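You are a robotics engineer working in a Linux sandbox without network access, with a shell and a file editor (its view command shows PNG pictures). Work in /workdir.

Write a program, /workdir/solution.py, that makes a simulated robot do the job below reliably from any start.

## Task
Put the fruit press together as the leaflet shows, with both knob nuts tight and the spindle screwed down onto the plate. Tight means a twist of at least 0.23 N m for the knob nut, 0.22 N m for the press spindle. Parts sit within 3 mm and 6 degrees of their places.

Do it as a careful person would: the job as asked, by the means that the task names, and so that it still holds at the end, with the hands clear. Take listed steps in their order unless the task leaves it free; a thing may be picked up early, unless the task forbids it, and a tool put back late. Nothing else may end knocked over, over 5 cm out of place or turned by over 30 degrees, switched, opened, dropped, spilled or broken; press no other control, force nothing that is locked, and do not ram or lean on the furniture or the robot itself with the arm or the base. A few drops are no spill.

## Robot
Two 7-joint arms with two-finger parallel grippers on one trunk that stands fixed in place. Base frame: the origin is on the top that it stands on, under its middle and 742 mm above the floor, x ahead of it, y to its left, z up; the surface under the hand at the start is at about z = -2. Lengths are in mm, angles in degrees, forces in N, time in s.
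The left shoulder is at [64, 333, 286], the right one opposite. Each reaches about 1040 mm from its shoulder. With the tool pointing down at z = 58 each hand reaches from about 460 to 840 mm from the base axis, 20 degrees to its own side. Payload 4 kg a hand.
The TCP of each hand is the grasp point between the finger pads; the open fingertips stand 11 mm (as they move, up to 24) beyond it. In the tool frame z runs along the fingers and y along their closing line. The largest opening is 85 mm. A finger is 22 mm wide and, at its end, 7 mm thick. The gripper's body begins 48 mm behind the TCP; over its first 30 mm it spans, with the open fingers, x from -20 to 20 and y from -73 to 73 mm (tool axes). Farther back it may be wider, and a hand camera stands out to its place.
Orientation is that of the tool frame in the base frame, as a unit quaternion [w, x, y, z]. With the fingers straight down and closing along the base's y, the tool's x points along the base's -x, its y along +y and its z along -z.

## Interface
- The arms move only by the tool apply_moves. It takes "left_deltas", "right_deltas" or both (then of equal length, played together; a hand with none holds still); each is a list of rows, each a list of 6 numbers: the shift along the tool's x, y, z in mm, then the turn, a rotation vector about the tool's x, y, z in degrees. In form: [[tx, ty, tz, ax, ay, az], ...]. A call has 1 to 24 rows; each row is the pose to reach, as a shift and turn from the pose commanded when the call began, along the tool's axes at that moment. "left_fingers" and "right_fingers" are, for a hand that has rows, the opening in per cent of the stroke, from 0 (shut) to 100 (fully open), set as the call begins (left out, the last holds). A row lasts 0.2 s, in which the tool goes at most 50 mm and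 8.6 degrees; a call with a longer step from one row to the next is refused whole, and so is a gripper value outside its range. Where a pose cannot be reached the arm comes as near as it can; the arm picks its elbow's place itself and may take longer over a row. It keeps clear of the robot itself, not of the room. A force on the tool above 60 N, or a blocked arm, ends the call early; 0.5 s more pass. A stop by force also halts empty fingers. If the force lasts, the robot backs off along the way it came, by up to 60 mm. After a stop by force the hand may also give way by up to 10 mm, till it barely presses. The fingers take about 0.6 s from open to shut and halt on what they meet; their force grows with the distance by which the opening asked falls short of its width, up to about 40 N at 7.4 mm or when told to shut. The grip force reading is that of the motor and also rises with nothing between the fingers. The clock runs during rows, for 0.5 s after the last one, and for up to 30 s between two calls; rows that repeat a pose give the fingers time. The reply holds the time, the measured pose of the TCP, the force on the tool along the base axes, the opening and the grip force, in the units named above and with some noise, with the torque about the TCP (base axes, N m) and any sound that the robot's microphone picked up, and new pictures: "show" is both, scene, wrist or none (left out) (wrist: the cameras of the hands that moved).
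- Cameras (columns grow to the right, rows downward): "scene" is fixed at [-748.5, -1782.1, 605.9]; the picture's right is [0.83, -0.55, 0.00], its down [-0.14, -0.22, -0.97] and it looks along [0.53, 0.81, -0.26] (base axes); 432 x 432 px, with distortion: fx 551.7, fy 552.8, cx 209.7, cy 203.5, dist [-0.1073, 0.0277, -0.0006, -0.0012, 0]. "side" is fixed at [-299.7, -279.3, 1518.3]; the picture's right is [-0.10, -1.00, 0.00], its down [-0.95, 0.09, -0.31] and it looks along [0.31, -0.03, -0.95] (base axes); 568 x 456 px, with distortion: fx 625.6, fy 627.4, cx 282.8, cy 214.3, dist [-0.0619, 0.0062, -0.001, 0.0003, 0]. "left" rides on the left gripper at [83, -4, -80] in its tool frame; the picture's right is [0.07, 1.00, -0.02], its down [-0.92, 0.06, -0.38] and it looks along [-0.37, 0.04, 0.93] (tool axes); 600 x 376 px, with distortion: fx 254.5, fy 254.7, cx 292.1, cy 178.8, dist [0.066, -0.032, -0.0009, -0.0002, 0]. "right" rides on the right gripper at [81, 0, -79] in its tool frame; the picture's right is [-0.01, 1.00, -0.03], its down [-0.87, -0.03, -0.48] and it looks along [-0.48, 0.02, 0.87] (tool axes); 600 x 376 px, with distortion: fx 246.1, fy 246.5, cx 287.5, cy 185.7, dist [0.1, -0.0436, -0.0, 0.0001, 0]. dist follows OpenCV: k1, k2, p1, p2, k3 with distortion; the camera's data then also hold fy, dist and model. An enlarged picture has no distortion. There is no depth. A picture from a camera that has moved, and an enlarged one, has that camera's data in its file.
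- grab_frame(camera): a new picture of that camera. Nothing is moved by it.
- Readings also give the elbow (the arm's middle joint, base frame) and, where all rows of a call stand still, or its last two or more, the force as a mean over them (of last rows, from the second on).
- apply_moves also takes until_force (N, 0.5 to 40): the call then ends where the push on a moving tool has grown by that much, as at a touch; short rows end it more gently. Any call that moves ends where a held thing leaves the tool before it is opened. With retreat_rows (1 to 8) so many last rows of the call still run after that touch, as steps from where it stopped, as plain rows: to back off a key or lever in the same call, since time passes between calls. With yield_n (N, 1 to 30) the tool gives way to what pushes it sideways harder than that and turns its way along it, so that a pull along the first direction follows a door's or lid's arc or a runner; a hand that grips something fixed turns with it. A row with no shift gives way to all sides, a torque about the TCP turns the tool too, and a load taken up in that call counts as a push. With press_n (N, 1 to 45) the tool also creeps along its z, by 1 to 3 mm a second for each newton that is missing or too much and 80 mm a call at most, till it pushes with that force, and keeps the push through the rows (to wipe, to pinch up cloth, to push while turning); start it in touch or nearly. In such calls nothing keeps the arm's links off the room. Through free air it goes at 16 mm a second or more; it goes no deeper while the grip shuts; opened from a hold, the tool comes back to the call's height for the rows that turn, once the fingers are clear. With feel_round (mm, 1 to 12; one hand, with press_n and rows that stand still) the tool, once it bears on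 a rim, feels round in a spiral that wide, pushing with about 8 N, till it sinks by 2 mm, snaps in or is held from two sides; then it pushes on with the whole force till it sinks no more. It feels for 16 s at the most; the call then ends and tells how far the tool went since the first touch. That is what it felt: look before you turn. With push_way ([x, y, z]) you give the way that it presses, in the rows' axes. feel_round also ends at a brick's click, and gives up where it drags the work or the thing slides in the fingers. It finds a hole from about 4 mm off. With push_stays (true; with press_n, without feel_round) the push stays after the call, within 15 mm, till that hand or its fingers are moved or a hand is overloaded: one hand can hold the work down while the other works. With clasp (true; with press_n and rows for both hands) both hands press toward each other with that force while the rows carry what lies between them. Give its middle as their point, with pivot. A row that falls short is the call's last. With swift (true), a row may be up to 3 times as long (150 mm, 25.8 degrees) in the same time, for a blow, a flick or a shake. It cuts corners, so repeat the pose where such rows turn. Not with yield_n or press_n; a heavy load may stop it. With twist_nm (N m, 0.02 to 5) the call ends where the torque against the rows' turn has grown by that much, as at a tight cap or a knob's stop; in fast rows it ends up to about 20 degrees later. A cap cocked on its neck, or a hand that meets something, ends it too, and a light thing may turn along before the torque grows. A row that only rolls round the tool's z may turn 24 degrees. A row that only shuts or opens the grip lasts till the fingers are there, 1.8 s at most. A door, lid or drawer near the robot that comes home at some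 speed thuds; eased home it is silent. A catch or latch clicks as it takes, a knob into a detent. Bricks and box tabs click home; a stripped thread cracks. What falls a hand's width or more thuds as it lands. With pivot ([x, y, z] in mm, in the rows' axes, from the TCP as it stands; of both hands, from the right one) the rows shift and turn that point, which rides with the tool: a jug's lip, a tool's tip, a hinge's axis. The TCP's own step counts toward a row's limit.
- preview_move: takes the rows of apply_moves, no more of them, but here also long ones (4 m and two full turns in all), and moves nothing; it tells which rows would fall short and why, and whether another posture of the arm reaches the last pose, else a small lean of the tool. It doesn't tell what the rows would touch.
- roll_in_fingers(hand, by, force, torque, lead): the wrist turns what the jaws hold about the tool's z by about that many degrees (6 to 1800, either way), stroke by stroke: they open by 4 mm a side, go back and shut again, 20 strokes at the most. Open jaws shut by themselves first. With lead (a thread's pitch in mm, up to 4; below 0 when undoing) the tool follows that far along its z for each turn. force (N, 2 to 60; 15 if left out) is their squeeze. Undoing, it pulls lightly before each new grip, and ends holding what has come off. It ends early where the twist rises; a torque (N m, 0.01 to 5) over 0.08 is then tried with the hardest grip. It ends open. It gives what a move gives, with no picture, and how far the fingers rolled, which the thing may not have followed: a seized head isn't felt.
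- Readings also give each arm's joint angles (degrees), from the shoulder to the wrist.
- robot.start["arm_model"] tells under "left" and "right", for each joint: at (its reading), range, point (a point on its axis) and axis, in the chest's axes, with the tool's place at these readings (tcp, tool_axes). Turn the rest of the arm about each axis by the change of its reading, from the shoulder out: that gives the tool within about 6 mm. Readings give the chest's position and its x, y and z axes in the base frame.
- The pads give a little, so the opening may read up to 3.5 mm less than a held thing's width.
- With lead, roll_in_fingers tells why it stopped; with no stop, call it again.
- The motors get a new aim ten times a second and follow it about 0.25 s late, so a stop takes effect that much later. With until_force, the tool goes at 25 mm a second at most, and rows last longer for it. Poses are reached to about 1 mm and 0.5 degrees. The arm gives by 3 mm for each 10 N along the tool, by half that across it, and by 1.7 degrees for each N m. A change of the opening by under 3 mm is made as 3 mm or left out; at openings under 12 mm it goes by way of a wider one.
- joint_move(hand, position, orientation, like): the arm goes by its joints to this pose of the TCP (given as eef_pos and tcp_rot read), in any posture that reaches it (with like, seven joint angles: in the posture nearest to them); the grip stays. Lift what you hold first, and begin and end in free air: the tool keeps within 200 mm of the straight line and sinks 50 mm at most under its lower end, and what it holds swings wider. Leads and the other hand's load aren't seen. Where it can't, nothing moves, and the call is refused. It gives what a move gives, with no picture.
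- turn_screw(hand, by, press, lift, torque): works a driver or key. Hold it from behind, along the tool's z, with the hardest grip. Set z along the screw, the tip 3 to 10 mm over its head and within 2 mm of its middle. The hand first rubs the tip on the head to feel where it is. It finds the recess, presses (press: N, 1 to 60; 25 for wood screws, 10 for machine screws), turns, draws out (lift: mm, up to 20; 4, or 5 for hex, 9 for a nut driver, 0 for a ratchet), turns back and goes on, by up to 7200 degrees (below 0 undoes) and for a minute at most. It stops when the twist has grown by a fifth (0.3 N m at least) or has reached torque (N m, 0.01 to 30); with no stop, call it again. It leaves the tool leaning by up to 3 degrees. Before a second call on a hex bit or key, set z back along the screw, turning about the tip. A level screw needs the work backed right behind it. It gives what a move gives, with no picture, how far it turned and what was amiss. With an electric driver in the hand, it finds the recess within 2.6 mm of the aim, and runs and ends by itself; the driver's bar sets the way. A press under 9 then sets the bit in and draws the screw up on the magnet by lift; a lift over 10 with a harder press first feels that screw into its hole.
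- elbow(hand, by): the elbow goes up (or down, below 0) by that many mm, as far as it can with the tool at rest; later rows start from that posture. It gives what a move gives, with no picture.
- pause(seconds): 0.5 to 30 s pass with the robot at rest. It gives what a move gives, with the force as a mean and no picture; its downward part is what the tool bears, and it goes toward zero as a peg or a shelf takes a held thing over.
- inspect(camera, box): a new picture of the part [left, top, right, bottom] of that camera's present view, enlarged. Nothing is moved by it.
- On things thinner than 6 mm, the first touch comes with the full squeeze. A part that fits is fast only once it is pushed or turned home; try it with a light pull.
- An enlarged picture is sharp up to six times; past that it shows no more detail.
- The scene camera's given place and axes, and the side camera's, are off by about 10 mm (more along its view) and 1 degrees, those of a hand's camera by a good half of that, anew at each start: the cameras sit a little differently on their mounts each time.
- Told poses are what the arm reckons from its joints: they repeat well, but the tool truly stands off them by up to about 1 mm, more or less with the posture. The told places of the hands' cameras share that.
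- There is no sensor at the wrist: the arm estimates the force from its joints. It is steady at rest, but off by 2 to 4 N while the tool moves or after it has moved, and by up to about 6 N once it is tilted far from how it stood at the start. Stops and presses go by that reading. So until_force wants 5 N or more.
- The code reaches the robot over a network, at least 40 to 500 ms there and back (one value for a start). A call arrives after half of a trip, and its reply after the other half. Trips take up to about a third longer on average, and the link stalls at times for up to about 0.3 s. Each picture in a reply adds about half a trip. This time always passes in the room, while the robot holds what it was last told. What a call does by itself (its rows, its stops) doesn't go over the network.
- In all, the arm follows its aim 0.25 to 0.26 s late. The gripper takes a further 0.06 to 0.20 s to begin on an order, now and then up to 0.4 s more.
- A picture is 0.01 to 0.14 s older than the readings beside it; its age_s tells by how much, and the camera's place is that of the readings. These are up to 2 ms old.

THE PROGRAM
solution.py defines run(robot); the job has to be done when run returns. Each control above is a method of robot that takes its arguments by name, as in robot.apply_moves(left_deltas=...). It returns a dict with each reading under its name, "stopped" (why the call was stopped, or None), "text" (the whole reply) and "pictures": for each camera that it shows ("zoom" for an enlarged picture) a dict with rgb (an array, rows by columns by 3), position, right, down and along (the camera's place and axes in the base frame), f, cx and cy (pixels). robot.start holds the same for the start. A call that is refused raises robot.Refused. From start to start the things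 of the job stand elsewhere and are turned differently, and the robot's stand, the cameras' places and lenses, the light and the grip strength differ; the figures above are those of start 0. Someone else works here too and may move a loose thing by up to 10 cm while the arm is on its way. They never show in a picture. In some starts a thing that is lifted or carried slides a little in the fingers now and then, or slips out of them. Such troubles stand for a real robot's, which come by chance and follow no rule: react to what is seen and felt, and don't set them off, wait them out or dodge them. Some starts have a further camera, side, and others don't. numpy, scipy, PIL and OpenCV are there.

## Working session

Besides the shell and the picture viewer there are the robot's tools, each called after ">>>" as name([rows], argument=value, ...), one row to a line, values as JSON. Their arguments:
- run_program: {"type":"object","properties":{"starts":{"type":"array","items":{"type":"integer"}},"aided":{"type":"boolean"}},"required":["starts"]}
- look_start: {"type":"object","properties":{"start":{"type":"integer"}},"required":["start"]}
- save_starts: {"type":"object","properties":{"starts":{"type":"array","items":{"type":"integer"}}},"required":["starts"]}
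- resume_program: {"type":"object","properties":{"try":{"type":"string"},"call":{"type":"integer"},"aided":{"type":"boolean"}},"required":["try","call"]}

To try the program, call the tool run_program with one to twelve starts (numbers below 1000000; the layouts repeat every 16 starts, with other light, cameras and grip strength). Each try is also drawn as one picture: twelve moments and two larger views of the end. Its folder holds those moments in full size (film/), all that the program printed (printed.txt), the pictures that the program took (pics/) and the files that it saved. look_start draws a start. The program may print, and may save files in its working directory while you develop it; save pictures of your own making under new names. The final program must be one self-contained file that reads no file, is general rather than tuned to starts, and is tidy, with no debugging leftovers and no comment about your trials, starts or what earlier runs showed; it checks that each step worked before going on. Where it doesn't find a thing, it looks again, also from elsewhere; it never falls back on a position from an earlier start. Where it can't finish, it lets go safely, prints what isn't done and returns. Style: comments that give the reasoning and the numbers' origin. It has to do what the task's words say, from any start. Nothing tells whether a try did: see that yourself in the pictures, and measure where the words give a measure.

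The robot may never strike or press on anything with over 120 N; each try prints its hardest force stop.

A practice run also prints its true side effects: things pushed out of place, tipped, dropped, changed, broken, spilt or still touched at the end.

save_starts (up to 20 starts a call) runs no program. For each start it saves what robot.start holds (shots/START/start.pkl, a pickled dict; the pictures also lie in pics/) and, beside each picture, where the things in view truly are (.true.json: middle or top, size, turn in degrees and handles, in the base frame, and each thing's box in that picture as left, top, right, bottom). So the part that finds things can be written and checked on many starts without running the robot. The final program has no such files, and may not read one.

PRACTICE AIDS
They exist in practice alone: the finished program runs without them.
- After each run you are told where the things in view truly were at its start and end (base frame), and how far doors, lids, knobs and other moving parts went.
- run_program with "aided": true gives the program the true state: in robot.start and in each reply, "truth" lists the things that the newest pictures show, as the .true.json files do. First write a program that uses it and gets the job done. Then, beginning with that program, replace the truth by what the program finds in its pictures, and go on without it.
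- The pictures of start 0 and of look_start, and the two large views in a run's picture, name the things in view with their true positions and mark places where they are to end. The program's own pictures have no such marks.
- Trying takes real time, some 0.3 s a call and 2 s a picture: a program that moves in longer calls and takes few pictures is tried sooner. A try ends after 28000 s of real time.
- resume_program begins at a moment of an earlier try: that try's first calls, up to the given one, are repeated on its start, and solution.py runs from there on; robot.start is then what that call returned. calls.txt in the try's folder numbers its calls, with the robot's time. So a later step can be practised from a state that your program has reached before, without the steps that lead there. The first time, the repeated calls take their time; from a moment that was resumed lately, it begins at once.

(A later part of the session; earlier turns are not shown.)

```bash
cd /workdir && cat src/80_bench.py
```

```text
# ------------------------------------------------------------------------------ the bench

class Bench:
    """What stands where, how to see it, and how to get a hand there."""

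    SEEN = 0.42  # chance edges support up to a third of an outline, its own ones over half

    def __init__(self, robot):
        self.robot = robot
        self.arms = [Arm(robot, "left"), Arm(robot, "right")]
        self.things, self.spread = [], []  # all that is known; the places where the kit was laid out
        self.table, self.scale = 0.0, 1.0

    # Finding things

    def sweep(self, azimuths, spins, nod=True):
        """Views all round from one lookout for each arm. Nodding gives them other slants."""
        turning = {arm: -arm.side if arm.angles[6] > 0 else arm.side for arm in azimuths}
        for arm, azimuth in azimuths.items():
            arm.swing(arm.station(azimuth, spins[0] * turning[arm]))
        shots = []
        for spin in spins:
            for shape in ((), (380, 400, -20), (240, 370, 25), ()) if nod and spin == 0 else ((),):
                shots.append(look_from({arm: arm.station(azimuth, spin * turning[arm], *shape)
                                        for arm, azimuth in azimuths.items()}))
        return shots

    def survey(self):
        """Looks over the table, calibrates both cameras and finds the scale and the press."""
        self.things = [Pole(Pose())]
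        left, right = sorted(self.arms, key=lambda arm: arm.name)
        for arm in self.arms:
            arm.unpark()
        look_from({arm: arm.aim.raised(max(0, 330 - arm.pose.p[2])) for arm in self.arms})
        spins = (140, 70, 0, -70, -140)
        shots = self.sweep({right: 0, left: -55}, spins) + self.sweep({left: 0, right: 55}, spins)
        for arm in self.arms:
            arm.calibrate([shot[arm] for shot in shots])
        views = [view for shot in shots for view in shot.values()]
        press = Press(Chart(views, (0, -650), (750, 650)).seek(Press.pattern, -4, 0.96, range(0, 360, 3))[0][1], 0.96)
        # The arm next to the press does most of the work, and the kit lies all round it.
        self.arms.sort(key=lambda arm: np.linalg.norm(press.pose.p - arm.foot))
        main, helper = self.arms
        helper.swing(helper.station(0, -helper.side * helper.angles[6]))
        helper.park()
        views += [shot[main] for shot in self.sweep({main: 55 * main.side}, (100, 0, -100), nod=False)]
        self.chart = Chart(views, (-160, -950), (900, 950))
        self.gauge(views)
        self.press = self.find(Press)

    def gauge(self, views):
        """The table's height and the kit's scale, from the white ring, which shows best."""
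        disc = np.vstack([arc(0 * UP, 74, BRIGHT, count=80), arc(0 * UP, 41, DARK, count=50)])
        _, top, scale = max(((*self.chart.seek(disc, z, scale, [0])[0], scale) for z in np.arange(9.0, 36, 4)
                             for scale in np.arange(0.88, 1.09, 0.025)), key=lambda found: found[0])
        _, pose = self.chart.seek(Ring.pattern, top.p[2] - Ring.TOP * scale, scale, range(0, 360, 6))[0]
        near = sorted((view for view in views if view.contains(view.project(pose.p), 20)),
                      key=lambda view: np.linalg.norm(view.eye.p - pose.p))[:14]
        x, _ = settle(lambda x, view: moved(Ring.face, pose @ upright(x[:3], x[3]), scale + x[4]),
                      near, (3, 3, 3, 3, 0.02), 8, 0.6)
        self.table, self.scale = pose.p[2] + x[2], scale + x[4]

    def vacant(self, points, *without):
        """Whether points are away from the middles of all things known so far."""
        return np.all([np.linalg.norm((points - thing.pose.p)[..., :2], axis=-1) > 28
                       for thing in self.things if thing not in without], axis=0)

    def find(self, kind, where=None, lift=0.0):
        """Adds the best match of a kind in the survey."""
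        yaws = np.arange(0, 360 / kind.symmetry, 3) if kind.symmetry else [0]
        _, pose = self.chart.seek(kind.pattern, self.table + lift * self.scale, self.scale, yaws, 1, where or self.vacant)[0]
        self.things.append(kind(pose, self.scale))
        return self.things[-1]

    def find_leaflet(self):
        """It stands behind the press and faces it, and it has a size of its own."""
        def behind(points):
            p = self.press.pose.inverse()(points)
            return (np.abs(p[..., 0] - 300) < 110) & (np.abs(p[..., 1]) < 250)
        yaws = self.press.pose.yaw + np.arange(-24, 25, 2)
        _, pose, size = max(((*self.chart.seek(Leaflet.pattern, self.table, size, yaws, 1, behind)[0], size)
                             for size in (0.94, 0.98, 1.02)), key=lambda found: found[0])
        self.things.append(Leaflet(pose, size))

    def visible(self, arm, view, thing):
        """The samples of a thing's outline that neither the fingers nor other things hide."""
        eye = view.eye.p
        outline = moved(thing.outline(thing.pose.inverse()(eye) / thing.scale), thing.pose, thing.scale)
        sight, spheres = outline[:, :3] - eye, finger_spheres(round(arm.opening))
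        centres = view.tool(spheres[:, :3]) - eye
        share = np.clip(sight @ centres.T / (sight ** 2).sum(1, keepdims=True), 0, 1)
        shown = (np.linalg.norm(share[..., None] * sight[:, None] - centres, axis=-1) > spheres[:, 3]).all(1)
        along = outline[:, None, :3] - unit(sight)[:, None] * np.arange(4, 170, 4)[:, None]
        for other in self.things:
            if other is not thing and other.distance(thing.pose.p) < 200:
                hit = (other.distance(along, solid_below=False) < -0.5) & (along[..., 2] < eye[2])
                shown &= ~hit.any(1)
        return outline[shown & view.contains(view.project(outline[:, :3]), 4)]

    def measure(self, arm, thing, spread, reach, frame=None, guesses=np.zeros((1, 6)), stances=(None,)):
        """Fits a thing's outline to a close picture, or to one from each of the hand's `stances`.
        Returns its pose and the share that is seen.

        The fit starts from each of the `guesses` and has the leeway `spread`, both in mm and
        degrees along and about the axes of `frame`."""
        frame, sights, fits = frame or thing.pose, {}, [(thing.pose, 0.0)]

        def change(x):
            return frame @ Pose(x[:3], turn(*x[3:])) @ frame.inverse()
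        for stance in stances:
            if stance:
                arm.go(stance, 25)
            view = arm.zoom(np.vstack([(change(guess) @ thing.pose)(thing.rims()) for guess in guesses]), reach + 3)
            sights[view] = self.visible(arm, view, thing)
        for guess in guesses if min(map(len, sights.values())) >= 15 else ():
            x, supports = settle(lambda x, view: moved(sights[view], change(guess + x)), list(sights), spread, reach)
            shares = [weakest(view, moved(sights[view], change(guess + x)), support) for view, support in zip(sights, supports)]
            fits.append((change(guess + x) @ thing.pose, np.mean(shares)))
        return max(fits, key=lambda fit: fit[1])

    def confirm(self, arm, thing, reach=3.0):
        """Updates a standing thing's pose from a close picture; False if it isn't there."""
        spread = (reach / 2, reach / 2, 0.5, 0, 0, reach / 2 if thing.symmetry else 0)
        pose, seen = self.measure(arm, thing, spread, reach)
        if seen > self.SEEN:
            thing.pose = pose
        return seen > self.SEEN

    def confirm_hold(self, arm):
        """Updates where the load sits in the fingers; False if it isn't seen there.

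        One picture tells little about distance, so a small shift is put down to sliding
        downward and swinging. Only if that doesn't explain the picture is the search widened."""
        thing, pads = arm.load, upright(arm.pose((0, 0, fingertip(arm.opening) - 10)), arm.pose.yaw)
        slid = [(x, 0, z, 0, swing * thing.swivel, 0) for x in (0, -4, 4) for z in (0, -5, -10) for swing in (0, -2, 2)]
        for sideways, guesses in ((0.25, slid[:1]), (1.0, slid)):
            pose, seen = self.measure(arm, thing, (sideways, 1, 2, thing.sag, thing.swivel, 0.5), 4, pads, np.array(guesses))
            if seen > self.SEEN:
                arm.hold, thing.pose = arm.pose.inverse() @ pose, pose
                return True
        return False

    def pinpoint(self, thing, stance):
        """Updates a round thing's place from two opposite sides, so that what is left of the
        camera's error cancels; False if it isn't seen. stance(yaw) gives the hand's pose."""
        arm = self.arms[0]
        costs = np.array([self.effort(arm, stance(yaw), STROKE, 0, self.obstacles(arm)) for yaw in range(0, 360, 15)])
        costs = costs[:12] + costs[12:]
        if costs.min() == np.inf:
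            raise Trouble(f"the hand can't look at the {thing.name} from two sides")
        sights = {}
        for pose, sign in sorted(((stance(15 * costs.argmin() + 90 + 90 * sign), sign) for sign in (-1, 1)),
                                 key=lambda side: abs(arm.joints(side[0])[6] - arm.angles[6])):
            self.travel(arm, pose, STROKE)
            view = arm.zoom(thing.pose(thing.rims()), 10)
            sights[view] = self.visible(arm, view, thing), sign
        if min(len(outline) for outline, _ in sights.values()) < 15:
            return False

        def trace(x, view):
            outline, sign = sights[view]
            return moved(outline, Pose(x[:3] + sign * np.r_[x[3:], 0]))
        x, supports = settle(trace, list(sights), (2, 2, 2, 0.4, 0.4), 5)
        seen = np.mean([weakest(view, trace(x, view), support) for view, support in zip(sights, supports)])
        if seen > self.SEEN:
            thing.pose = thing.pose.shifted(x[:3])
        return seen > self.SEEN

    def lookouts(self, arm, point, distance=360):
        """The easiest pose from which to look down on a point, and the easiest on another side."""
        obstacles = self.obstacles(arm)
        poses = [(self.effort(arm, pose, STROKE, 0, obstacles) + abs(slant) / 5, pose)
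                 for yaw, slant in product(range(0, 360, 20), range(-45, 31, 15))
                 for pose in [arm.facing(point, distance, yaw, slant)]]
        poses = [pose for cost, pose in sorted(poses, key=lambda option: option[0]) if cost < np.inf]
        return poses[:1] + [pose for pose in poses if abs(wrap(pose.yaw - poses[0].yaw)) > 75][:1]

    def spot(self, arm, thing):
        """Searches the hand camera's present picture for a thing, and checks the best matches
        in close pictures. A holder and all that stands in it may have moved as one."""
        view = arm.look()
        middle = view.eye.p + view.eye.R[:, 2] * (self.table - view.eye.p[2]) / view.eye.R[2, 2]
        chart = Chart([view], middle - 330, middle + 330)
        groups = [([other for other in self.things if holder.distance(other.pose.p) < 0], range(-48, 49, 4))
                  for holder in self.things if isinstance(holder, (Rack, Block)) and holder.distance(thing.pose.p) < 0]
        groups.append(([thing], np.arange(0, 360 / thing.symmetry, 4) if thing.symmetry else [0]))
        for group, yaws in groups:
            was, origin = [member.pose for member in group], Pose(group[0].pose.p).inverse()
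            pattern = np.vstack([moved(member.pattern, origin @ member.pose, member.scale) for member in group])
            for score, pose in chart.seek(pattern, self.table, 1.0, yaws, 2, lambda points: self.vacant(points, *group)):
                for member, old in zip(group, was):
                    member.pose = pose @ origin @ old
                if score > 0.1 and self.confirm(arm, thing, 8):
                    return True
            for member, old in zip(group, was):
                member.pose = old
        return False

    def refind(self, arm, thing):
        """Looks for a thing from above its last place, then from above the rest of the kit."""
        searched = []
        for point in sorted([thing.pose.p, *self.spread], key=lambda p: np.linalg.norm(p - thing.pose.p)):
            if all(np.linalg.norm(point - other) > 150 for other in searched):
                for pose in self.lookouts(arm, point)[:1 if searched else 2]:
                    self.travel(arm, pose, STROKE)
                    if self.spot(arm, thing):
                        return
                searched.append(point)
                arm = self.arms[0]
        raise Trouble(f"the {thing.name} is nowhere to be seen")

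    # Keeping clear

    def obstacles(self, arm, *without):
        robot = [(Column if other is arm else ParkedArm)(Pose(other.foot)) for other in self.arms]
        return [thing for thing in self.things if thing is not arm.load and thing not in without] + robot

    def gaps(self, arm, pose, opening, obstacles):
        """How far hand, forearm and load would be from each obstacle, and last from the table."""
        centres, radii = arm.spheres(pose, opening)
        if arm.load:
            rims = (pose @ arm.hold)(arm.load.rims())
            centres, radii = np.vstack([centres, rims]), np.r_[radii, np.zeros(len(rims))]
        low = centres[:, 2] - radii
        gaps = []
        for thing in obstacles:
            near = (low < thing.pose.p[2] + thing.height + 40) & (
                np.linalg.norm((centres - thing.pose.p)[:, :2], axis=1) < radii + thing.radius + 40)
            gaps.append((thing.distance(centres[near]) - radii[near]).min() if near.any() else 40)
        return np.minimum(gaps + [low.min() - self.table], 40)

    def effort(self, arm, pose, opening, rise, obstacles):
        """How awkward it is to come down on a pose from `rise` above; infinite if impossible."""
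        strain = max(arm.strain(pose), arm.strain(pose.raised(rise)))
        if strain == np.inf:
            return strain
        gaps = self.gaps(arm, pose, opening, obstacles)
        return np.inf if gaps.min() < 1 else strain + (20 / gaps[:-1] - 0.5).sum()

    def travel(self, arm, goal, opening=None):
        """Up, across and down to a goal in free air, on the lowest way that stays clear."""
        for other in self.arms:
            if other is not arm and not other.parked:
                self.travel(other, other.station(0))
                other.park()
        arm.unpark()
        obstacles = self.obstacles(arm)

        def lifted(pose, height, pull):
            """The pose at that height, drawn toward the lookout circle till the arm can hold it."""
            home = arm.station(bearing(pose.p - arm.foot), z=pose.p[2]).p - pose.p
            for share in np.linspace(pull, 1, 20):
                higher = pose.shifted(share * home).raised(max(0, height - pose.p[2]))
                if arm.strain(higher) < max(2.5, arm.strain(pose) + 0.1):
                    break
            return higher

        def room(poses, opening):
            if not all(map(arm.reaches, poses)):
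                return -np.inf
            return min(self.gaps(arm, pose, opening, obstacles).min() for pose in poses)

        # 170 mm passes over the crate, the funnel and whatever else isn't charted. The swing
        # across is less exact than the straight legs, so it keeps 25 mm off.
        hang = arm.pose.p[2] - arm.load.pose.p[2] if arm.load else 24
        before, after = arm.opening, arm.opening if opening is None else opening
        ends, best = np.minimum([room([arm.aim], before), room([goal], after)], 20) - 1, (-np.inf,)
        for pull, extra in product((0, 0.5, 1), range(0, 181, 30)):
            first, last = (lifted(pose, self.table + 170 + hang + extra, pull) for pose in (arm.aim, goal))
            if room([first, last], before) == -np.inf:
                continue
            a, b = arm.joints(first) + arm.angles - arm.joints(arm.aim), arm.joints(last)
            across = [arm.links(q)[2] for q in np.linspace(a, b, 2 + int(np.abs((b - a) * (3, 3, 3, 3, 1, 1, 1)).max() / 6))]
            gaps = np.array([room(arm.way(first, 20), before), room(arm.way(goal, 20, last), after), room(across, before)])
            lack = np.minimum(gaps - np.r_[ends, 25], 0).sum()
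            if (gaps > np.r_[np.minimum(ends, 0), 8]).all() and lack > best[0] + 2:
                best = lack, first, last
            if best[0] > -2:
                break
        if best[0] == -np.inf:
            raise Trouble(f"the {arm.name} hand has no clear way")
        _, first, last = best
        if np.linalg.norm(first.p - arm.aim.p) > 1:
            arm.go(first, 30)
        arm.swing(last)
        arm.go(goal, 14, opening=opening)  # slow enough for a force stop to end under 120 N
```

```bash
cd /workdir && cat src/50_hand.py src/60_things.py
```

```text
# ------------------------------------------------------------------------------ the hand

STROKE = 85.0


def hand_axes(yaw, tilt=0.0):
    """Fingers down and the camera on the side `yaw`; a tilt above zero raises the camera.

    The tilt is about the closing line, so the pads stay parallel to upright faces."""
    return turn(z=yaw) @ np.diag([1.0, -1.0, -1.0]) @ turn(y=tilt)


def fingertip(opening):
    """How far the tips stand beyond the TCP: an arc through the stated 11 and 24 mm."""
    return np.sqrt(57.5 ** 2 - (opening / 2 - 5.7) ** 2) - 33.1


def beads(a, b, radius, xs=(0,)):
    """Overlapping spheres (x, y, z, radius) from a to b, repeated at each offset in xs."""
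    count = 2 + int(np.linalg.norm(np.subtract(b, a)) / (1.3 * radius))
    return [(p[0] + x, p[1], p[2], radius) for p in np.linspace(a, b, count) for x in xs]


@lru_cache(maxsize=None)
def finger_spheres(opening):
    """The fingers in the tool's frame, as one hand's camera shows those of the other."""
    y, z = opening / 2, fingertip(opening)
    finger = np.array(beads((0, y + 3.7, z - 3.5), (0, y + 3.7, z - 35), 3.9, (-7.3, 0, 7.3))  # pad
                      + beads((0, y + 9, z - 11), (0, y + 9, z - 35), 5, (-3, 3))  # its backing
                      + beads((0, y + 7.5, z - 44), (0, 13, -78), 6.5, (-13, 0, 13))  # inner link
                      + beads((0, y + 14, z - 46), (0, y + 25, z - 51), 6.5, (-7, 7))  # knuckle
                      + beads((0, y + 25, z - 51), (0, 56 + y / 7, -64 - y / 2), 8, (-3, 3)))  # outer link
    return np.vstack([finger, finger * (1, -1, 1, 1)])


PALM = np.array(beads((0, -22, -70), (0, 22, -70), 21) + beads((0, -22, -90), (0, 22, -90), 21)
                + beads((0, 0, -130), (0, 0, -310), 45)  # coupling and wrist
                + beads((80, -6, -98), (80, 6, -98), 19) + beads((52, -4, -112), (52, 4, -112), 13)  # camera
                + beads((-42, -6, -97), (-42, 6, -97), 14)  # the box opposite it
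                + beads((55, -18, -178), (55, 18, -178), 28))  # the housing above it


def fingertip_offset(views):
    """By how much the open fingertips seem out of place, in the tool's frame.

    Far landmarks fix a camera's axes well, but its place only to a millimetre or two."""
    y, z = STROKE / 2 + 0.15, fingertip(STROKE)
    edges = np.array([[(-11, y, z - 30), (-11, y, z - 10)], [(-3, y, z), (9, y, z)],
                      [(11, y + 0.5, z), (11, y + 6.5, z)], [(11, y + 7.5, z - 2), (11, y + 7.5, z - 11)]])
    outline = np.vstack([line(b, a, DARK, 1) for a, b in edges] + [line(a, b, DARK, 1) for a, b in edges * (1, -1, 1)])
    return settle(lambda x, view: moved(outline, view.tool @ Pose(x)), views, (2, 2, 2), 4)[0]


# ------------------------------------------------------------------------------ the things
# All sizes were measured on the kit with the hand cameras. The whole kit is larger or smaller
# by one common factor, `scale`. A thing's frame lies in the middle of its foot.

Grip = namedtuple("Grip", "pose width opening cost")


def box(x, y, length, width, bottom, top):
    return x, y, length / 2, width / 2, 0, bottom, top


def drum(x, y, radius, bottom, top):
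    return x, y, 0, 0, radius, bottom, top


class Thing:
    """Something on the table. `blocks` enclose it; `pattern` is its outline from far above."""

    name, blocks, pattern = "", (), None
    symmetry = 1  # how many turns about its axis look alike; 0 for a round thing
    sag = 0.3  # by how many degrees it may droop across the pads
    swivel = 1.5  # by how many degrees it may swing between them
    rise = 25  # by how much it must be lifted to come free of its place
    play = 2.0  # by how much it may miss its counterpart and still slide in

    def __init__(self, pose, scale=1.0):
        self.pose, self.scale = pose, scale
        self.stood = pose  # where it was last picked up

    def outline(self, eye):
        """What an eye at this point of the thing's own frame sees of it."""
        return self.pattern

    def at(self, x=0.0, y=0.0, z=0.0, yaw=0.0):
        return self.pose @ upright(self.scale * np.array([x, y, z]), yaw)

    @property
    def height(self):
        return self.scale * max(block[6] for block in self.blocks)

    @property
    def radius(self):
        return self.scale * max(np.hypot(abs(x) + a, abs(y) + b) + r for x, y, a, b, r, _, _ in self.blocks)

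    def distance(self, points, solid_below=True):
        """From points to its surface. To a hand that comes from above, all under it is solid."""
        blocks = np.array(self.blocks, float)
        p = self.pose.inverse()(points)[..., None, :] / self.scale
        off = np.abs(p[..., :2] - blocks[:, :2]) - blocks[:, 2:4]
        side = np.linalg.norm(np.maximum(off, 0), axis=-1) + np.minimum(off.max(-1), 0) - blocks[:, 4]
        under = -np.inf if solid_below else blocks[:, 5] - p[..., 2]
        return self.scale * np.maximum(np.maximum(side, under), p[..., 2] - blocks[:, 6]).min(-1)

    def rims(self):
        """Points round the upper and lower edges of its blocks, in its own frame."""
        around = np.array([heading(a)[:2] for a in np.arange(0, 360, 22.5)])
        square = around / np.abs(around).max(1, keepdims=True)
        return self.scale * np.array([(*p, z) for x, y, a, b, r, bottom, top in self.blocks
                                      for p in (x, y) + square * (a, b) + around * r for z in (bottom, top)])

    def pinch(self, tip, yaw, tilt, width, spare, cost=0.0):
        """A grip on `width` with the middle of the fingertips at `tip`, from `spare` mm wider."""
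        axes, width = hand_axes(yaw, tilt), width * self.scale
        return Grip(Pose(self.scale * np.array(tip) - fingertip(width) * axes[:, 2], axes),
                    width, width + spare, cost + abs(tilt) / 12)


def slanted(depth, yaw, tilt):
    """The way from a point between the pads to the fingertips `depth` beyond it."""
    return depth * hand_axes(yaw, tilt)[:, 2]


class Press(Thing):
    """The base with its pan and posts; x points from the spout to the notch in the rim."""

    name = "press base"
    BOARD, FLOOR, RIM, SHOULDER, STUD = 20.7, 26, 45.1, 166, 202  # heights
    POSTS = (-103, 103)
    blocks = [box(7, 0, 193, 250, 0, BOARD), drum(0, 0, 80, 0, FLOOR), box(-95, 0, 34, 24, 0, 40),
              *[drum(0, y, r, 0, top) for y in POSTS for r, top in ((14, 29), (8, 166), (4, 202))]]
    board = np.vstack([rectangle((7, 0, BOARD), 193, 249.7, WARM, step=6),
                       *[arc((7.4 + x, y, 21.2), 5.5, -WARM, count=8) for x in (-81, 81) for y in (-108.7, 108.7)]])
    pattern = np.vstack([board, arc(RIM * UP, 79.8, -WARM, count=80), rectangle((-92, 0, 29), 25, 16, -WARM),
                         *[arc((0, y, z), r, RED, count=12) for y in POSTS for z, r in ((29, 14), (166, 8))]])

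    def outline(self, eye):
        parts = [self.board, arc(self.RIM * UP, 79.75, ANY, 90, 140), arc(self.RIM * UP, 79.75, ANY, -90, 140)]
        for y in self.POSTS:
            parts += [rod((0, y, 40), (0, y, 161), 7.9, eye, RED, 5), rod((0, y, 174), (0, y, 198), 3.9, eye, ANY)]
        return np.vstack(parts)


class Stud(Thing):
    """The threaded end of a post; its frame lies in the middle of its top face."""

    name, symmetry = "post's stud", 0
    blocks = [drum(0, 0, 4, -10, 0)]

    def outline(self, eye):
        return np.vstack([arc(0 * UP, 3.0, ANY, count=24), rod(-9 * UP, -2 * UP, 4.0, eye, ANY, 1)])


class Ring(Thing):
    """The stave ring; x points to its blue tab."""

    name = "stave ring"
    TOP, SLOTS = 23, 52
    blocks = [drum(0, 0, 74, 0, TOP), box(85, 0, 22, 22, 15, TOP)]
    hole = np.vstack([arc(TOP * UP, 41, DARK, 0, 140, 20), arc(TOP * UP, 41, DARK, 180, 140, 20),
                      line((8, -35, TOP), (8, 35, TOP), BRIGHT), line((-8, 35, TOP), (-8, -35, TOP), BRIGHT)])
    face = np.vstack([hole, arc(TOP * UP, 74, BRIGHT, 180, 335, 60),
                      *[rectangle(52 * heading(a) + 23 * UP, 9.9, 25.3, DARK, a, 4) for a in range(0, 360, 45)]])
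    pattern = np.vstack([face, rectangle((85, 0, TOP), 22, 22, -WARM, step=1.5)])
    filled = False  # the staves leave only its hole in sight, and that in their shade

    def outline(self, eye):
        return edge(self.hole[:, :3], self.hole[:, 3:6], ANY) if self.filled else self.face

    def grips(self):
        """By the bar across its middle. The bar runs from post to post, and so the hand must
        lean or stand off the middle for its camera to pass."""
        return [self.pinch(slanted(9, yaw, tilt) + (0, y, 16), yaw, tilt, 16, 10, abs(y) / 20)
                for yaw in (90, -90) for tilt in range(-20, 26, 5) for y in (0, -6, 6, -12, 12)]


def stave_section(thickness, z):
    """Flat on the inside, and outside an arc round the basket's middle."""
    bow = [(thickness - 4.5 - 2.5 * (y / 17) ** 2, y, z) for y in (-17, -8.5, 0, 8.5, 17)]
    return np.array([(-4.5, -17, z), *bow, (-4.5, 17, z)])


class Stave(Thing):
    """A stave; x points to its curved outer side, and its frame lies under the tenon."""

    name, rise, play = "stave", 30, 0.7
    TENON, SHOULDER, TOP = 18, 85, 118
    blocks = [box(0, 0, 9, 24, 0, TENON), box(3.3, 0, 15.6, 34, TENON, SHOULDER), box(1, 0, 11, 34, SHOULDER, TOP)]
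    pattern = polygon(stave_section(6.5, TOP), WARM)

    def outline(self, eye):
        body = [stave_section(*level) for level in ((15.6, 18), (15.6, 85), (11, 85), (11, 108), (6.5, 118))]
        tenon = np.array([(-4.5, -12, 0), (4.5, -12, 0), (4.5, 12, 0), (-4.5, 12, 0)])
        tip = solid([tenon, tenon + UP], eye, WARM)
        return np.vstack([solid(body, eye, WARM, 1.5), tip[tip[:, 2] == 0]])

    def grips(self):
        """By the faces of its upper end, or, where no neighbour is in the way, by its edges."""
        return [self.pinch(slanted(12, yaw, tilt) + (1, 0, 103), yaw, tilt, width, 10, cost)
                for yaw, width, cost in ((90, 11, 0), (-90, 11, 0), (0, 34, 0.5), (180, 34, 0.5))
                for tilt in range(-48, 49, 8)]


class Rack(Thing):
    name, symmetry = "stave rack", 2
    SEATS = [(27.7 * side, y, 4, 90 - 90 * side) for side in (-1, 1) for y in (-75, -25, 25, 75)]
    blocks = [box(0, 0, 100, 210, 0, 22)]
    pattern = np.vstack([rectangle(22 * UP, 100, 210, DARK, step=5),
                         *[moved(Stave.pattern, upright(seat[:3], seat[3])) for seat in SEATS]])


class Hoop(Thing):
    name, symmetry, sag = "iron hoop", 0, 3.0
    INNER, OUTER, TOP, BEVEL = 59.0, 62.15, 22.2, 1.5
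    blocks = [drum(0, 0, OUTER, 0, TOP)]
    # From afar and aslant, the thin wall looks like a band some 10 mm wide.
    pattern = np.vstack([arc(11 * UP, 66, DARK, count=60), arc(11 * UP, 55.5, BRIGHT, count=60)])

    def distance(self, points, solid_below=True):
        inside = self.scale * self.INNER - np.linalg.norm(self.pose.inverse()(points)[..., :2], axis=-1)
        return np.maximum(super().distance(points, solid_below), inside)

    def outline(self, eye):
        near, away = bearing(eye), np.hypot(eye[0], eye[1])
        if away < max(self.INNER, eye[2] / 3):  # from overhead, its upper rim is all that the staves leave in sight
            return np.vstack([arc(self.TOP * UP, self.OUTER, DARK - WARM, count=60),
                              arc(self.TOP * UP, self.INNER + self.BEVEL, DARK, count=60)])
        outer, inner = (2 * np.degrees(np.arccos(min(0.99, r / away))) for r in (self.OUTER, self.INNER))
        return np.vstack([arc(z * UP, r, cue, middle, 0.92 * span, int(span / 5)) for z, r, cue, middle, span in (
            (0, self.OUTER, DARK, near, outer), (self.TOP, self.OUTER, DARK, near + 180, 360 - outer),
            (self.TOP - self.BEVEL, self.INNER, BRIGHT, near, inner),
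            (self.BEVEL, self.INNER, BRIGHT, near + 180, 360 - inner))])

    def grips(self):
        """By the upper 9 mm of its wall, so that the rest can pass over the staves' bevels."""
        return [self.pinch(60.65 * heading(a) + 13 * UP, a + side, tilt, 3, 16, abs(tilt) / 5)
                for a in range(0, 360, 20) for side in (90, -90) for tilt in (0, -12, 12)]


class Plate(Thing):
    name, symmetry = "pressing plate", 0
    TOP = 103
    blocks = [drum(0, 0, 44, 0, 14), drum(0, 0, 13, 14, TOP)]
    pattern = np.vstack([arc(14 * UP, 44, WARM, count=50), arc(TOP * UP, 13, YELLOW, count=30)])

    def outline(self, eye):
        cap = arc(102.5 * UP, 13, ANY)
        if np.hypot(eye[0], eye[1]) < 30:  # from overhead, the cap hides the stem
            return np.vstack([cap, arc(13.5 * UP, 43.8, ANY, count=24)])
        return np.vstack([cap, arc(13.5 * UP, 43.8, ANY, count=50), rod(30 * UP, 98 * UP, 13, eye, ANY)])

    def grips(self):
        return [self.pinch(slanted(11, yaw, tilt) + 91 * UP, yaw, tilt, 26, 14)
                for yaw in range(0, 360, 20) for tilt in range(-30, 31, 10)]


class Beam(Thing):
    name, symmetry, play = "cross beam", 2, 1.2
    TOP, BUSH = 24, 32
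    blocks = [box(0, 0, 36, 244, 0, TOP), drum(0, 0, 14, TOP, BUSH)]
    pattern = np.vstack([rectangle(TOP * UP, 36, 244, RED, step=5), arc(BUSH * UP, 14, YELLOW, count=20)])

    def outline(self, eye):
        return np.vstack([rectangle(self.TOP * UP, 35.6, 243.6, ANY, step=4), arc(self.BUSH * UP, 14.1, ANY),
                          arc(self.BUSH * UP, 9.6, ANY, count=24),
                          *[arc((0, y, self.TOP), 4.65, ANY, count=16) for y in Press.POSTS]])

    def grips(self):
        return [self.pinch(slanted(8, yaw, tilt) + (0, y, 14), yaw, tilt, 36, 14, abs(y) / 20)
                for yaw in (90, -90) for tilt in range(-30, 31, 10) for y in (0, -30, 30, -55, 55)]


class Nut(Thing):
    name, symmetry, play = "knob nut", 0, 1.2
    TOP = 18
    LEAD_IN, PITCH = 3.2, 1.3  # how far it drops onto its stud unturned, and then with each turn
    CREEP = 2.0  # a turn in degrees that adds some 0.3 N m once it is seated
    DUCK = 0  # by how much the open fingers must rise to turn back round it
    blocks = [drum(0, 0, 17, 0, TOP)]
    pattern = np.vstack([arc(14 * UP, 16.5, DARK, count=30), arc(TOP * UP, 9, WARM, count=30)])

    def outline(self, eye):
        return np.vstack([arc(self.TOP * UP, 9.05, BRIGHT + WARM / 2), arc(self.TOP * UP, 4.26, ANY, count=18)])

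    def grips(self):
        return [self.pinch(slanted(6, yaw, tilt) + (10 + abs(tilt) / 7) * UP, yaw, tilt, 33, 14)
                for yaw in range(0, 360, 20) for tilt in range(-40, 51, 10)]


class Spindle(Thing):
    """The press spindle; x runs along its handle."""

    name, symmetry, rise, play = "press spindle", 2, 48, 2.5
    sag = swivel = 0  # it hangs plumb, which is truer than what its short hub can show
    HANDLE, TOP = 84, 96
    LEAD_IN, PITCH, CREEP, DUCK = 10, 7.4, 0.7, 30
    blocks = [drum(0, 0, 7, 0, 72), drum(0, 0, 12, 72, TOP), box(0, 0, 110, 16, 76, 92)]
    pattern = np.vstack([rectangle((34, 0, 86), 42, 16, YELLOW), rectangle((-34, 0, 86), 42, 16, YELLOW),
                         arc(TOP * UP, 12, -WARM, count=30)])

    def outline(self, eye):
        """Hub and handle only; the handle hides the shaft from a hand that holds it."""
        parts = [arc(self.TOP * UP, 11.25, ANY)]
        for side in (-1, 1):
            parts += [rod((24 * side, 0, self.HANDLE), (50 * side, 0, self.HANDLE), 8, eye, ANY, 2),
                      moved(arc(0 * UP, 7, ANY, 180 * (side * eye[0] < 0), 120, 10),
                            Pose((54.5 * side, 0, self.HANDLE), turn(y=90)))]
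        return np.vstack(parts)

    def grips(self):
        """By the hub, with the handle passing between the pads."""
        return [self.pinch(slanted(11, yaw, tilt) + self.HANDLE * UP, yaw, tilt, 24, 14)
                for yaw in (0, 180) for tilt in range(-32, 33, 8)]


class Block(Thing):
    """The block in which the spindle stands, its tip 6 above the table."""

    name, symmetry = "spindle's block", 4
    blocks = [box(0, 0, 80, 80, 0, 42)]
    pattern = np.vstack([rectangle(42 * UP, 80, 80, WARM, step=5), arc(102 * UP, 12, -WARM, count=30)])


class Leaflet(Thing):
    """The leaflet's stand, a tent whose front rises from x = -100 to the ridge at x = 0."""

    name = "leaflet"
    blocks = [box(0, 0, 215 * (1 - z / 290), 460, 0, z + 32) for z in range(0, 280, 32)]
    pattern = np.vstack([line((-100, 215, 0), (-100, -215, 0), BRIGHT, 6),
                         *[line((x + 12 * g, 218 * g, 2.76 * (x + 100)), (x - 12 * g, 218 * g, 2.76 * (x + 100)), BRIGHT, 2)
                           for x in (-88, -64, -40) for g in (-1, 1)]])


class Pole(Thing):
    """The robot's camera pole with its foot and bracket; it leans backward."""

    blocks = [drum(0, 0, 60, 0, 20), drum(0, 0, 48, 0, 80), box(-20, 0, 170, 60, 0, 135), box(-120, 0, 260, 50, 0, 1500)]


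class Column(Thing):
    """An arm's foot, up to its shoulder."""

    blocks = [box(0, 0, 106, 106, 0, 10), drum(0, 0, 50, 0, 340)]


class ParkedArm(Thing):
    blocks = [drum(0, 0, 65, 0, 1500)]
```

```bash
cd /workdir && cat src/30_edges.py; cat dev/tail.py; cat dev/f.py; cat dev/l.sh
```

```text
# ------------------------------------------------------------------------------ outlines
# An outline is an array with one row for each sample: its point, its direction and a cue.
# The inside lies to the left of the direction, and the cue holds the weights of red, green
# and blue by which the inside exceeds the outside. Differences survive any colour cast.

BRIGHT = np.array([0.4, 0.4, 0.4])
DARK = -BRIGHT
WARM = np.array([1.0, 0.0, -1.0])
RED = np.array([1.0, -1.0, 0.0])
YELLOW = np.array([0.0, 1.0, -1.0])
ANY = np.zeros(3)


def edge(points, directions, cue):
    return np.c_[points, unit(directions), np.tile(cue, (len(points), 1))]


def line(a, b, cue, step=3.0):
    a, b = np.array(a, float), np.array(b, float)
    count = max(2, int(round(np.linalg.norm(b - a) / step)))
    share = (np.arange(count)[:, None] + 0.75) / (count + 0.5)
    return edge(a + share * (b - a), np.tile(b - a, (count, 1)), cue)


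def polygon(corners, cue, step=3.0):
    corners = np.array(corners, float)
    return np.vstack([line(a, b, cue, step) for a, b in zip(corners, np.roll(corners, -1, 0))])


def rectangle(centre, length, width, cue, yaw=0.0, step=3.0):
    corners = np.array([(1, 1, 0), (-1, 1, 0), (-1, -1, 0), (1, -1, 0)]) * (length / 2, width / 2, 0)
    return polygon(upright(centre, yaw)(corners), cue, step)


def arc(centre, radius, cue, middle=0.0, span=360.0, count=36):
    a = np.radians(middle + span * ((np.arange(count) + 0.5) / count - 0.5))
    return edge(centre + radius * np.c_[np.cos(a), np.sin(a), 0 * a], np.c_[-np.sin(a), np.cos(a), 0 * a], cue)


def rod(a, b, radius, eye, cue, step=3.0):
    """The two flanks that a cylinder from a to b shows to the eye."""
    a, b = np.array(a, float), np.array(b, float)
    side = np.cross(b - a, eye - a)
    side = unit(side) * radius / np.sqrt(max(0.5, 1 - (radius * np.linalg.norm(b - a)) ** 2 / (side @ side + 1e-9)))
    return np.vstack([line(a + side, b + side, cue, step), line(b - side, a - side, cue, step)])


def solid(sections, eye, cue, step=2.0):
    """The silhouette and the sharp creases of a body lofted through level polygons."""
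    faces = [sections[0][::-1], sections[-1]] + [
        np.array([lower[i - 1], lower[i], upper[i], upper[i - 1]])
        for lower, upper in zip(sections, sections[1:]) for i in range(len(lower))]
    normals = {}
    for face in faces:
        area = np.cross(face, np.roll(face, -1, 0)).sum(0)
        if np.linalg.norm(area) > 1:
            normals.update({(tuple(a), tuple(b)): unit(area) for a, b in zip(face, np.roll(face, -1, 0))})
    lines = []
    for (a, b), normal in normals.items():
        beyond = normals.get((b, a), normal)
        if normal @ (eye - a) > 0 >= beyond @ (eye - a):
            lines.append(line(a, b, cue, step if a[2] == b[2] else 2 * step))
        elif normal @ (eye - a) > 0 and normal @ beyond < 0.7 and a < b:
            lines.append(line(a, b, ANY, step if a[2] == b[2] else 2 * step))
    return np.vstack(lines)


def moved(outline, pose, scale=1.0):
    return np.c_[pose(scale * outline[:, :3]), outline[:, 3:6] @ pose.R.T, outline[:, 6:]]


def edges_near(view, outline, reach):
    """Searches `reach` mm to both sides of each sample for colour steps that suit its cue.

    Gives the samples' pixels, their outward normals in mm per pixel, and the offsets (mm)
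    and strengths (0 to 1) of the best steps."""
    pixels = view.project(outline[:, :3])
    along = unit(view.project(outline[:, :3] + 0.1 * outline[:, 3:6]) - pixels)
    out = np.c_[-along[:, 1], along[:, 0]]
    per_mm = view.f[0] / np.maximum((outline[:, :3] - view.eye.p) @ view.eye.R[:, 2], 30)
    spacing = np.maximum(0.5, reach * per_mm / 24)
    across = spacing[:, None, None] * np.arange(-28, 29)[:, None] * out[:, None]
    strip = pixels[:, None, None] + np.array([-2.4, -1.2, 0, 1.2, 2.4])[:, None, None] * along[:, None, None]
    profile = view.colours((strip + across[:, None]).reshape(len(pixels), -1, 2))
    profile = cv2.GaussianBlur(profile.reshape(len(pixels), 5, -1, 3).mean(1), (7, 1), 1.3)
    drop = profile[:, :-4] - profile[:, 4:]
    cue = outline[:, None, 6:]
    step = np.where(cue.any(-1), (drop * cue).sum(-1), 0.7 * np.linalg.norm(drop, axis=-1))
    before, here, after = step[:, :-2], step[:, 1:-1], step[:, 2:]
    place = np.arange(-25, 26) + 0.5 * (before - after) / np.minimum(before - 2 * here + after, -1e-6)
    # Steps under 3 grey levels are grain; from about 20 on, one is as good as another.
    height = np.where((here > before) & (here >= after), np.maximum(here - 3, 0), 0)
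    height *= view.contains(pixels, 4)[:, None]
    best = np.argsort(-height, axis=1)[:, :4]
    height, place = np.take_along_axis(height, best, 1), np.take_along_axis(place, best, 1)
    strength = height / (0.5 * height + 0.5 * height[:, :1] + 6)
    return pixels, out / per_mm[:, None], np.clip(place, -26, 26) * (spacing / per_mm)[:, None], strength


def settle(trace, views, spread, reach, fine=0.3):
    """Finds the x for which the outlines trace(x, view) lie on the edges of all views.

    `spread` is how far each entry of x may be from zero. The tolerance shrinks from `reach`
    to `fine` mm, so that the outline as a whole decides which edges are its own. Returns x
    and, for each view, the support (0 to 1) of each sample, NaN where it is out of sight."""
    spread = np.array(spread, float)
    x = np.zeros(len(spread))
    for width in (reach, max(reach / 3, 4 * fine)):
        slopes, offsets, strengths, seen = [], [], [], []
        for view in views:
            pixels, out, offset, strength = edges_near(view, trace(x, view), width)
            slopes.append(np.stack([100 * ((view.project(trace(x + nudge, view)[:, :3]) - pixels) * out).sum(1)
                                    for nudge in np.diag(spread / 100)], 1))
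            offsets.append(offset)
            strengths.append(strength)
            seen.append(view.contains(pixels, 4))
        slope, offset, strength = np.vstack(slopes), np.vstack(offsets), np.vstack(strengths)
        so_far, change = x / np.maximum(spread, 1e-9), np.zeros(len(x))
        for tolerance in np.r_[np.geomspace(width / 2, fine, 16), [fine] * 4]:
            miss = offset - (slope @ change)[:, None]
            pull = strength * np.exp(-0.5 * (miss / tolerance) ** 2)
            share = pull / (pull.sum(1, keepdims=True) + 0.3)
            # Neighbouring samples err alike, so five of them count as one against the spread.
            weighted = slope.T / (5 * tolerance ** 2)
            change += np.linalg.solve((weighted * share.sum(1)) @ slope + np.eye(len(x)),
                                      weighted @ (share * miss).sum(1) - so_far - change)
        x = x + change * spread
    support = np.where(np.concatenate(seen), (strength * (np.abs(miss) < 2 * fine)).max(1) > 0.3, np.nan)
    return x, np.split(support, np.cumsum([len(s) for s in seen])[:-1])


def weakest(view, outline, support):
    """The share of an outline that is supported, in the direction where it is least.

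    A plain mean would be content with a long part that has slid along its length."""
    along = unit(view.project(outline[:, :3] + 0.1 * outline[:, 3:6]) - view.project(outline[:, :3]))
    weights = (along @ np.array([heading(a)[:2] for a in range(0, 180, 15)]).T) ** 2
    return float((np.nan_to_num(support) @ weights / (weights.sum(0) + 1)).min())


# ---- dev harness
import pickle,time,os,traceback
np.set_printoptions(suppress=True,precision=2,linewidth=200)
_LOG=open('log.txt','w');_N=[0];_CL=[0,0]
def log(*a):print(f'[{_CL[1]} {_CL[0]:.0f}s]',*a,file=_LOG,flush=True)
_print=print
def print(*a,**k):
    if 'file' in k:return _print(*a,**k)
    log('P',*a)
    if VERBOSE or str(a[0]).startswith(('Trouble','Not done','The press','END','left')):_print(*a,**k)
VERBOSE=False
class _Robot:
    def __init__(s,r):s.r=r;s.start=r.start;s.Refused=r.Refused
    def __getstate__(s):return {}
    def __setstate__(s,d):pass
    def __getattr__(s,n):
        if n.startswith('__'):raise AttributeError(n)
        def f(**k):
            try:r=getattr(s.r,n)(**k)
            except s.Refused as e:log('  REFUSED',n,e);raise
            _CL[0]=r.get('clock',_CL[0]);_CL[1]+=1
            if r.get('truth'):_TR[:]=r['truth']
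            h=k.get('hand') or ('left' if 'left_deltas' in k else 'right')
            if n not in('inspect','grab_frame','preview_move'):
                rows=k.get(h+'_deltas');o={a:(round(b,1) if isinstance(b,float) else b) for a,b in k.items() if a not in('left_deltas','right_deltas','hand','position','orientation','like')}
                t=[l for l in r['text'].split('\n') if l and not l.startswith(('left_','right_','chest','clock','left joints','right joints'))]
                log('   ',n[:5],h[0],(len(rows),np.round(rows[-1],1).tolist()) if rows else '',o or '','->',r[h+'_eef_pos'],'F',r[h+'_ft_force'],'Tz',r[h+'_torque'][2],'op',r[h+'_opening'],r[h+'_grip_force'],'q3',r[h+'_joint angles'][2],'q7',r[h+'_joint angles'][6],r['stopped'] or '',t or '')
            return r
        return f
_TR=[];_LAST={}
_settle=settle
def settle(trace,views,*a,**k):
    x,sup=_settle(trace,views,*a,**k);w=weakest(views[0],trace(x,views[0]),sup[0])
    if w<_LAST.get('w',0):return x,sup
    _LAST.update(w=w,x=x,sup=sup[0],o=trace(x,views[0]),v=views[0],all=[(v,trace(x,v),u) for v,u in zip(views,sup)]);return x,sup
_MID={'stave':(3.2,0,59),'stave ring':(11,0,11.5),'iron hoop':(0,0,11.1),'pressing plate':(0,0,51.5),'cross beam':(0,0,16),'knob nut':(0,0,9),'press spindle':(0,0,48)}
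def _err(thing,pose):
    T=[t for t in _TR if t['name']==thing.name]
    if not T or thing.name not in _MID:return ''
    m=pose(thing.scale*np.array(_MID[thing.name]));t=min(T,key=lambda t:np.linalg.norm(t['centre']-m));return f"TRUE-fit {(t['centre']-m).round(1).tolist()} tilt {t['tilt']}"
_measure=Bench.measure
def _m(self,arm,thing,spread,reach,frame=None,*a,**k):
    _LAST.clear();p0=thing.pose;pose,seen=_measure(self,arm,thing,spread,reach,frame,*a,**k);_N[0]+=1
    for i,(v,o,su) in enumerate(_LAST.get('all',[])):
        _N[0]+=i>0;im=v.rgb[:,:,::-1].copy()
        for p,u in zip(v.project(o[:,:3]),su):
            if abs(p).max()<5000:cv2.circle(im,tuple(np.round(p*16).astype(int).tolist()),16,(0,255,0) if u>0 else (0,0,255),-1,cv2.LINE_AA,4)
        cv2.putText(im,f'{_N[0]} {seen:.2f}',(5,22),0,0.7,(0,255,255),2);cv2.imwrite(f'f{_N[0]:03d}.jpg',im)
        rgb=v.rgb;v.rgb=cv2.imencode('.jpg',rgb[:,:,::-1],[1,97,cv2.IMWRITE_JPEG_SAMPLING_FACTOR,cv2.IMWRITE_JPEG_SAMPLING_FACTOR_444])[1]
        with open('fits.pkl','ab') as f:_dump(dict(n=_N[0],view=v,things=self.things,thing=thing,opening=arm.opening,spread=spread,reach=reach,frame=frame,held=arm.load is thing,pose=pose,seen=seen,truth=list(_TR)),f)
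        v.rgb=rgb
    log('  fit',_N[0],thing.name,'HELD' if arm.load is thing else '',f'{seen:.2f}',len(_LAST.get('o',[])),'x',_LAST.get('x'),'at',pose.p,f'yaw {pose.yaw:.1f} lean {pose.lean:.1f}',f'({len(a[0])} guesses)' if a and len(a[0])>1 else '',_err(thing,pose))
    return pose,seen
Bench.measure=_m
class _P(pickle.Pickler):
    def persistent_id(s,o):
        if isinstance(o,type) and globals().get(o.__name__) is o and o.__module__==Pose.__module__:return o.__name__
        if isinstance(o,_Robot):return '_R'
        if isinstance(o,Chart):return '_NONE'
class _U(pickle.Unpickler):
    def persistent_load(s,n):return globals()[n]
_NONE=None
def _dump(o,f):_P(f).dump(o)
def checkpoint(job,name):
    log('CHECKPOINT',name,_CL[1])
    with open(f'ck_{name}.pkl','wb') as f:_dump(job,f)
def restore(path):
    job=_U(open(path,'rb')).load()
    for a in job.arms:a.read(_R.start)
    return job
_take=Job.take
def _t(self,thing,plan,*a,**k):
    g=plan.grip.pose;log('TAKE',thing.name,thing.pose.p,plan.arm.name,f'cost {plan.cost:.1f} grip',g.p,f'yaw {g.yaw:.0f} tilt {np.degrees(np.arcsin(g.R[2,0])):.0f}');return _take(self,thing,plan,*a,**k)
Job.take=_t
_pin=Bench.pinpoint
def _p(self,thing,stance):
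    _LAST.clear();r=_pin(self,thing,stance);S=[]
    for v,o,u in _LAST.get('all',[]):
        _N[0]+=1;im=v.rgb[:,:,::-1].copy();S.append(weakest(v,o,u))
        for p,w in zip(v.project(o[:,:3]),u):
            if abs(p).max()<5000:cv2.circle(im,tuple(np.round(p*16).astype(int).tolist()),16,(0,255,0) if w>0 else (0,0,255),-1,cv2.LINE_AA,4)
        cv2.putText(im,f'{_N[0]} {S[-1]:.2f}',(5,22),0,0.7,(0,255,255),2);cv2.imwrite(f'f{_N[0]:03d}.jpg',im)
        rgb=v.rgb;v.rgb=cv2.imencode('.jpg',rgb[:,:,::-1],[1,97,cv2.IMWRITE_JPEG_SAMPLING_FACTOR,cv2.IMWRITE_JPEG_SAMPLING_FACTOR_444])[1]
        with open('fits.pkl','ab') as f:_dump(dict(n=_N[0],view=v,things=self.things,thing=thing,opening=85,pin=True,held=False,pose=thing.pose,seen=S[-1],truth=list(_TR)),f)
        v.rgb=rgb
    log('  pin',_N[0],thing.name,np.array(S),'x',_LAST.get('x'),'at',thing.pose.p);return r
Bench.pinpoint=_p
_work=Job.work
def _w(self,name,step,tries=3):
    _JOB[:]=[self]
    checkpoint(self,name.split(' ',1)[1].replace(' ','') if name.startswith('the') else name.replace(' ',''));log('STEP',name);return _work(self,name,step,tries)
Job.work=_w
def finish(job,first,last=99,tries=2):
    steps=job.steps()[first:last]
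    while steps and job.work(*steps[0],tries):del steps[0]
    print('left',[n for n,_ in steps])
_JOB=[]
def verdict(job):
    T={}
    for cam in ('scene',job.arms[0].name):
        for t in _R.grab_frame(camera=cam)['truth']:T[t['name'],tuple(t['centre'])]=t
    if not hasattr(job,'studs'):return
    s=job.scale;P=job.press.pose;o=[];W={}
    N={'stave ring':[(11,0,37.5)],'iron hoop':[(0,0,127.1)],'pressing plate':[(0,0,100.5)],'cross beam':[(0,0,182)],'knob nut':[(0,y,199) for y in(-103,103)],'press spindle':[(0,0,200)],'stave':[55.25*heading(a)+90*UP for a in range(0,360,45)]}
    for t in T.values():
        if t['name'] in N:
            d=min((P.inverse()(t['centre'])-s*np.array(n) for n in N[t['name']]),key=np.linalg.norm);W.setdefault(t['name'],[]).append((np.linalg.norm(d),t['tilt']));log('end',t['name'],d,t['tilt'])
    print('END',' '.join(f"{k.split()[-1]}{len(v) if len(N[k])>1 else ''}:{max(a for a,_ in v):.1f}/{max(b for _,b in v)}" for k,v in W.items()))
_run=run
def run(robot):
    global _R
    _R=_Robot(robot);t=time.time()
    try:(globals().get('main') or _run)(_R)
    except Exception:log(traceback.format_exc());_print(traceback.format_exc()[-600:])
    if _TR and _JOB:verdict(_JOB[0])
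    log('real',round(time.time()-t),'cpu',round(time.process_time()))
from data import *
import data
_R=_NONE=None
class _U(pickle.Unpickler):
    def persistent_load(s,n):return globals()[n]
def fits(run):
    F={}
    with open(f'/workdir/runs/{run}/fits.pkl','rb') as f:
        while True:
            try:d=_U(f).load()
            except EOFError:return F
            d['view'].rgb=cv2.imdecode(d['view'].rgb,1)[:,:,::-1].copy();F[d['n']]=d
def ck(run,name):return _U(open(f'/workdir/runs/{run}/ck_{name}.pkl','rb')).load()
#!/bin/bash
# l.sh run pattern before after [nth]: compact log excerpt
L=/workdir/runs/$1/log.txt; a=$(grep -n "$2" $L | sed -n "${5:-1}p" | cut -d: -f1); sed -n "$((a-($3))),$((a+$4))p" $L | sed -E "s/'push_way': \[[^]]*\]//; s/ +/ /g; s/(left|right)_fingers/f/; s/\.0([],])/\1/g; s/-0([],])/0\1/g; s/, /,/g; s/ [0-9]+s\]/]/; s/apply //; s/ q3.* q7 [-0-9.]+//; s/'//g" | cut -c1-170
```

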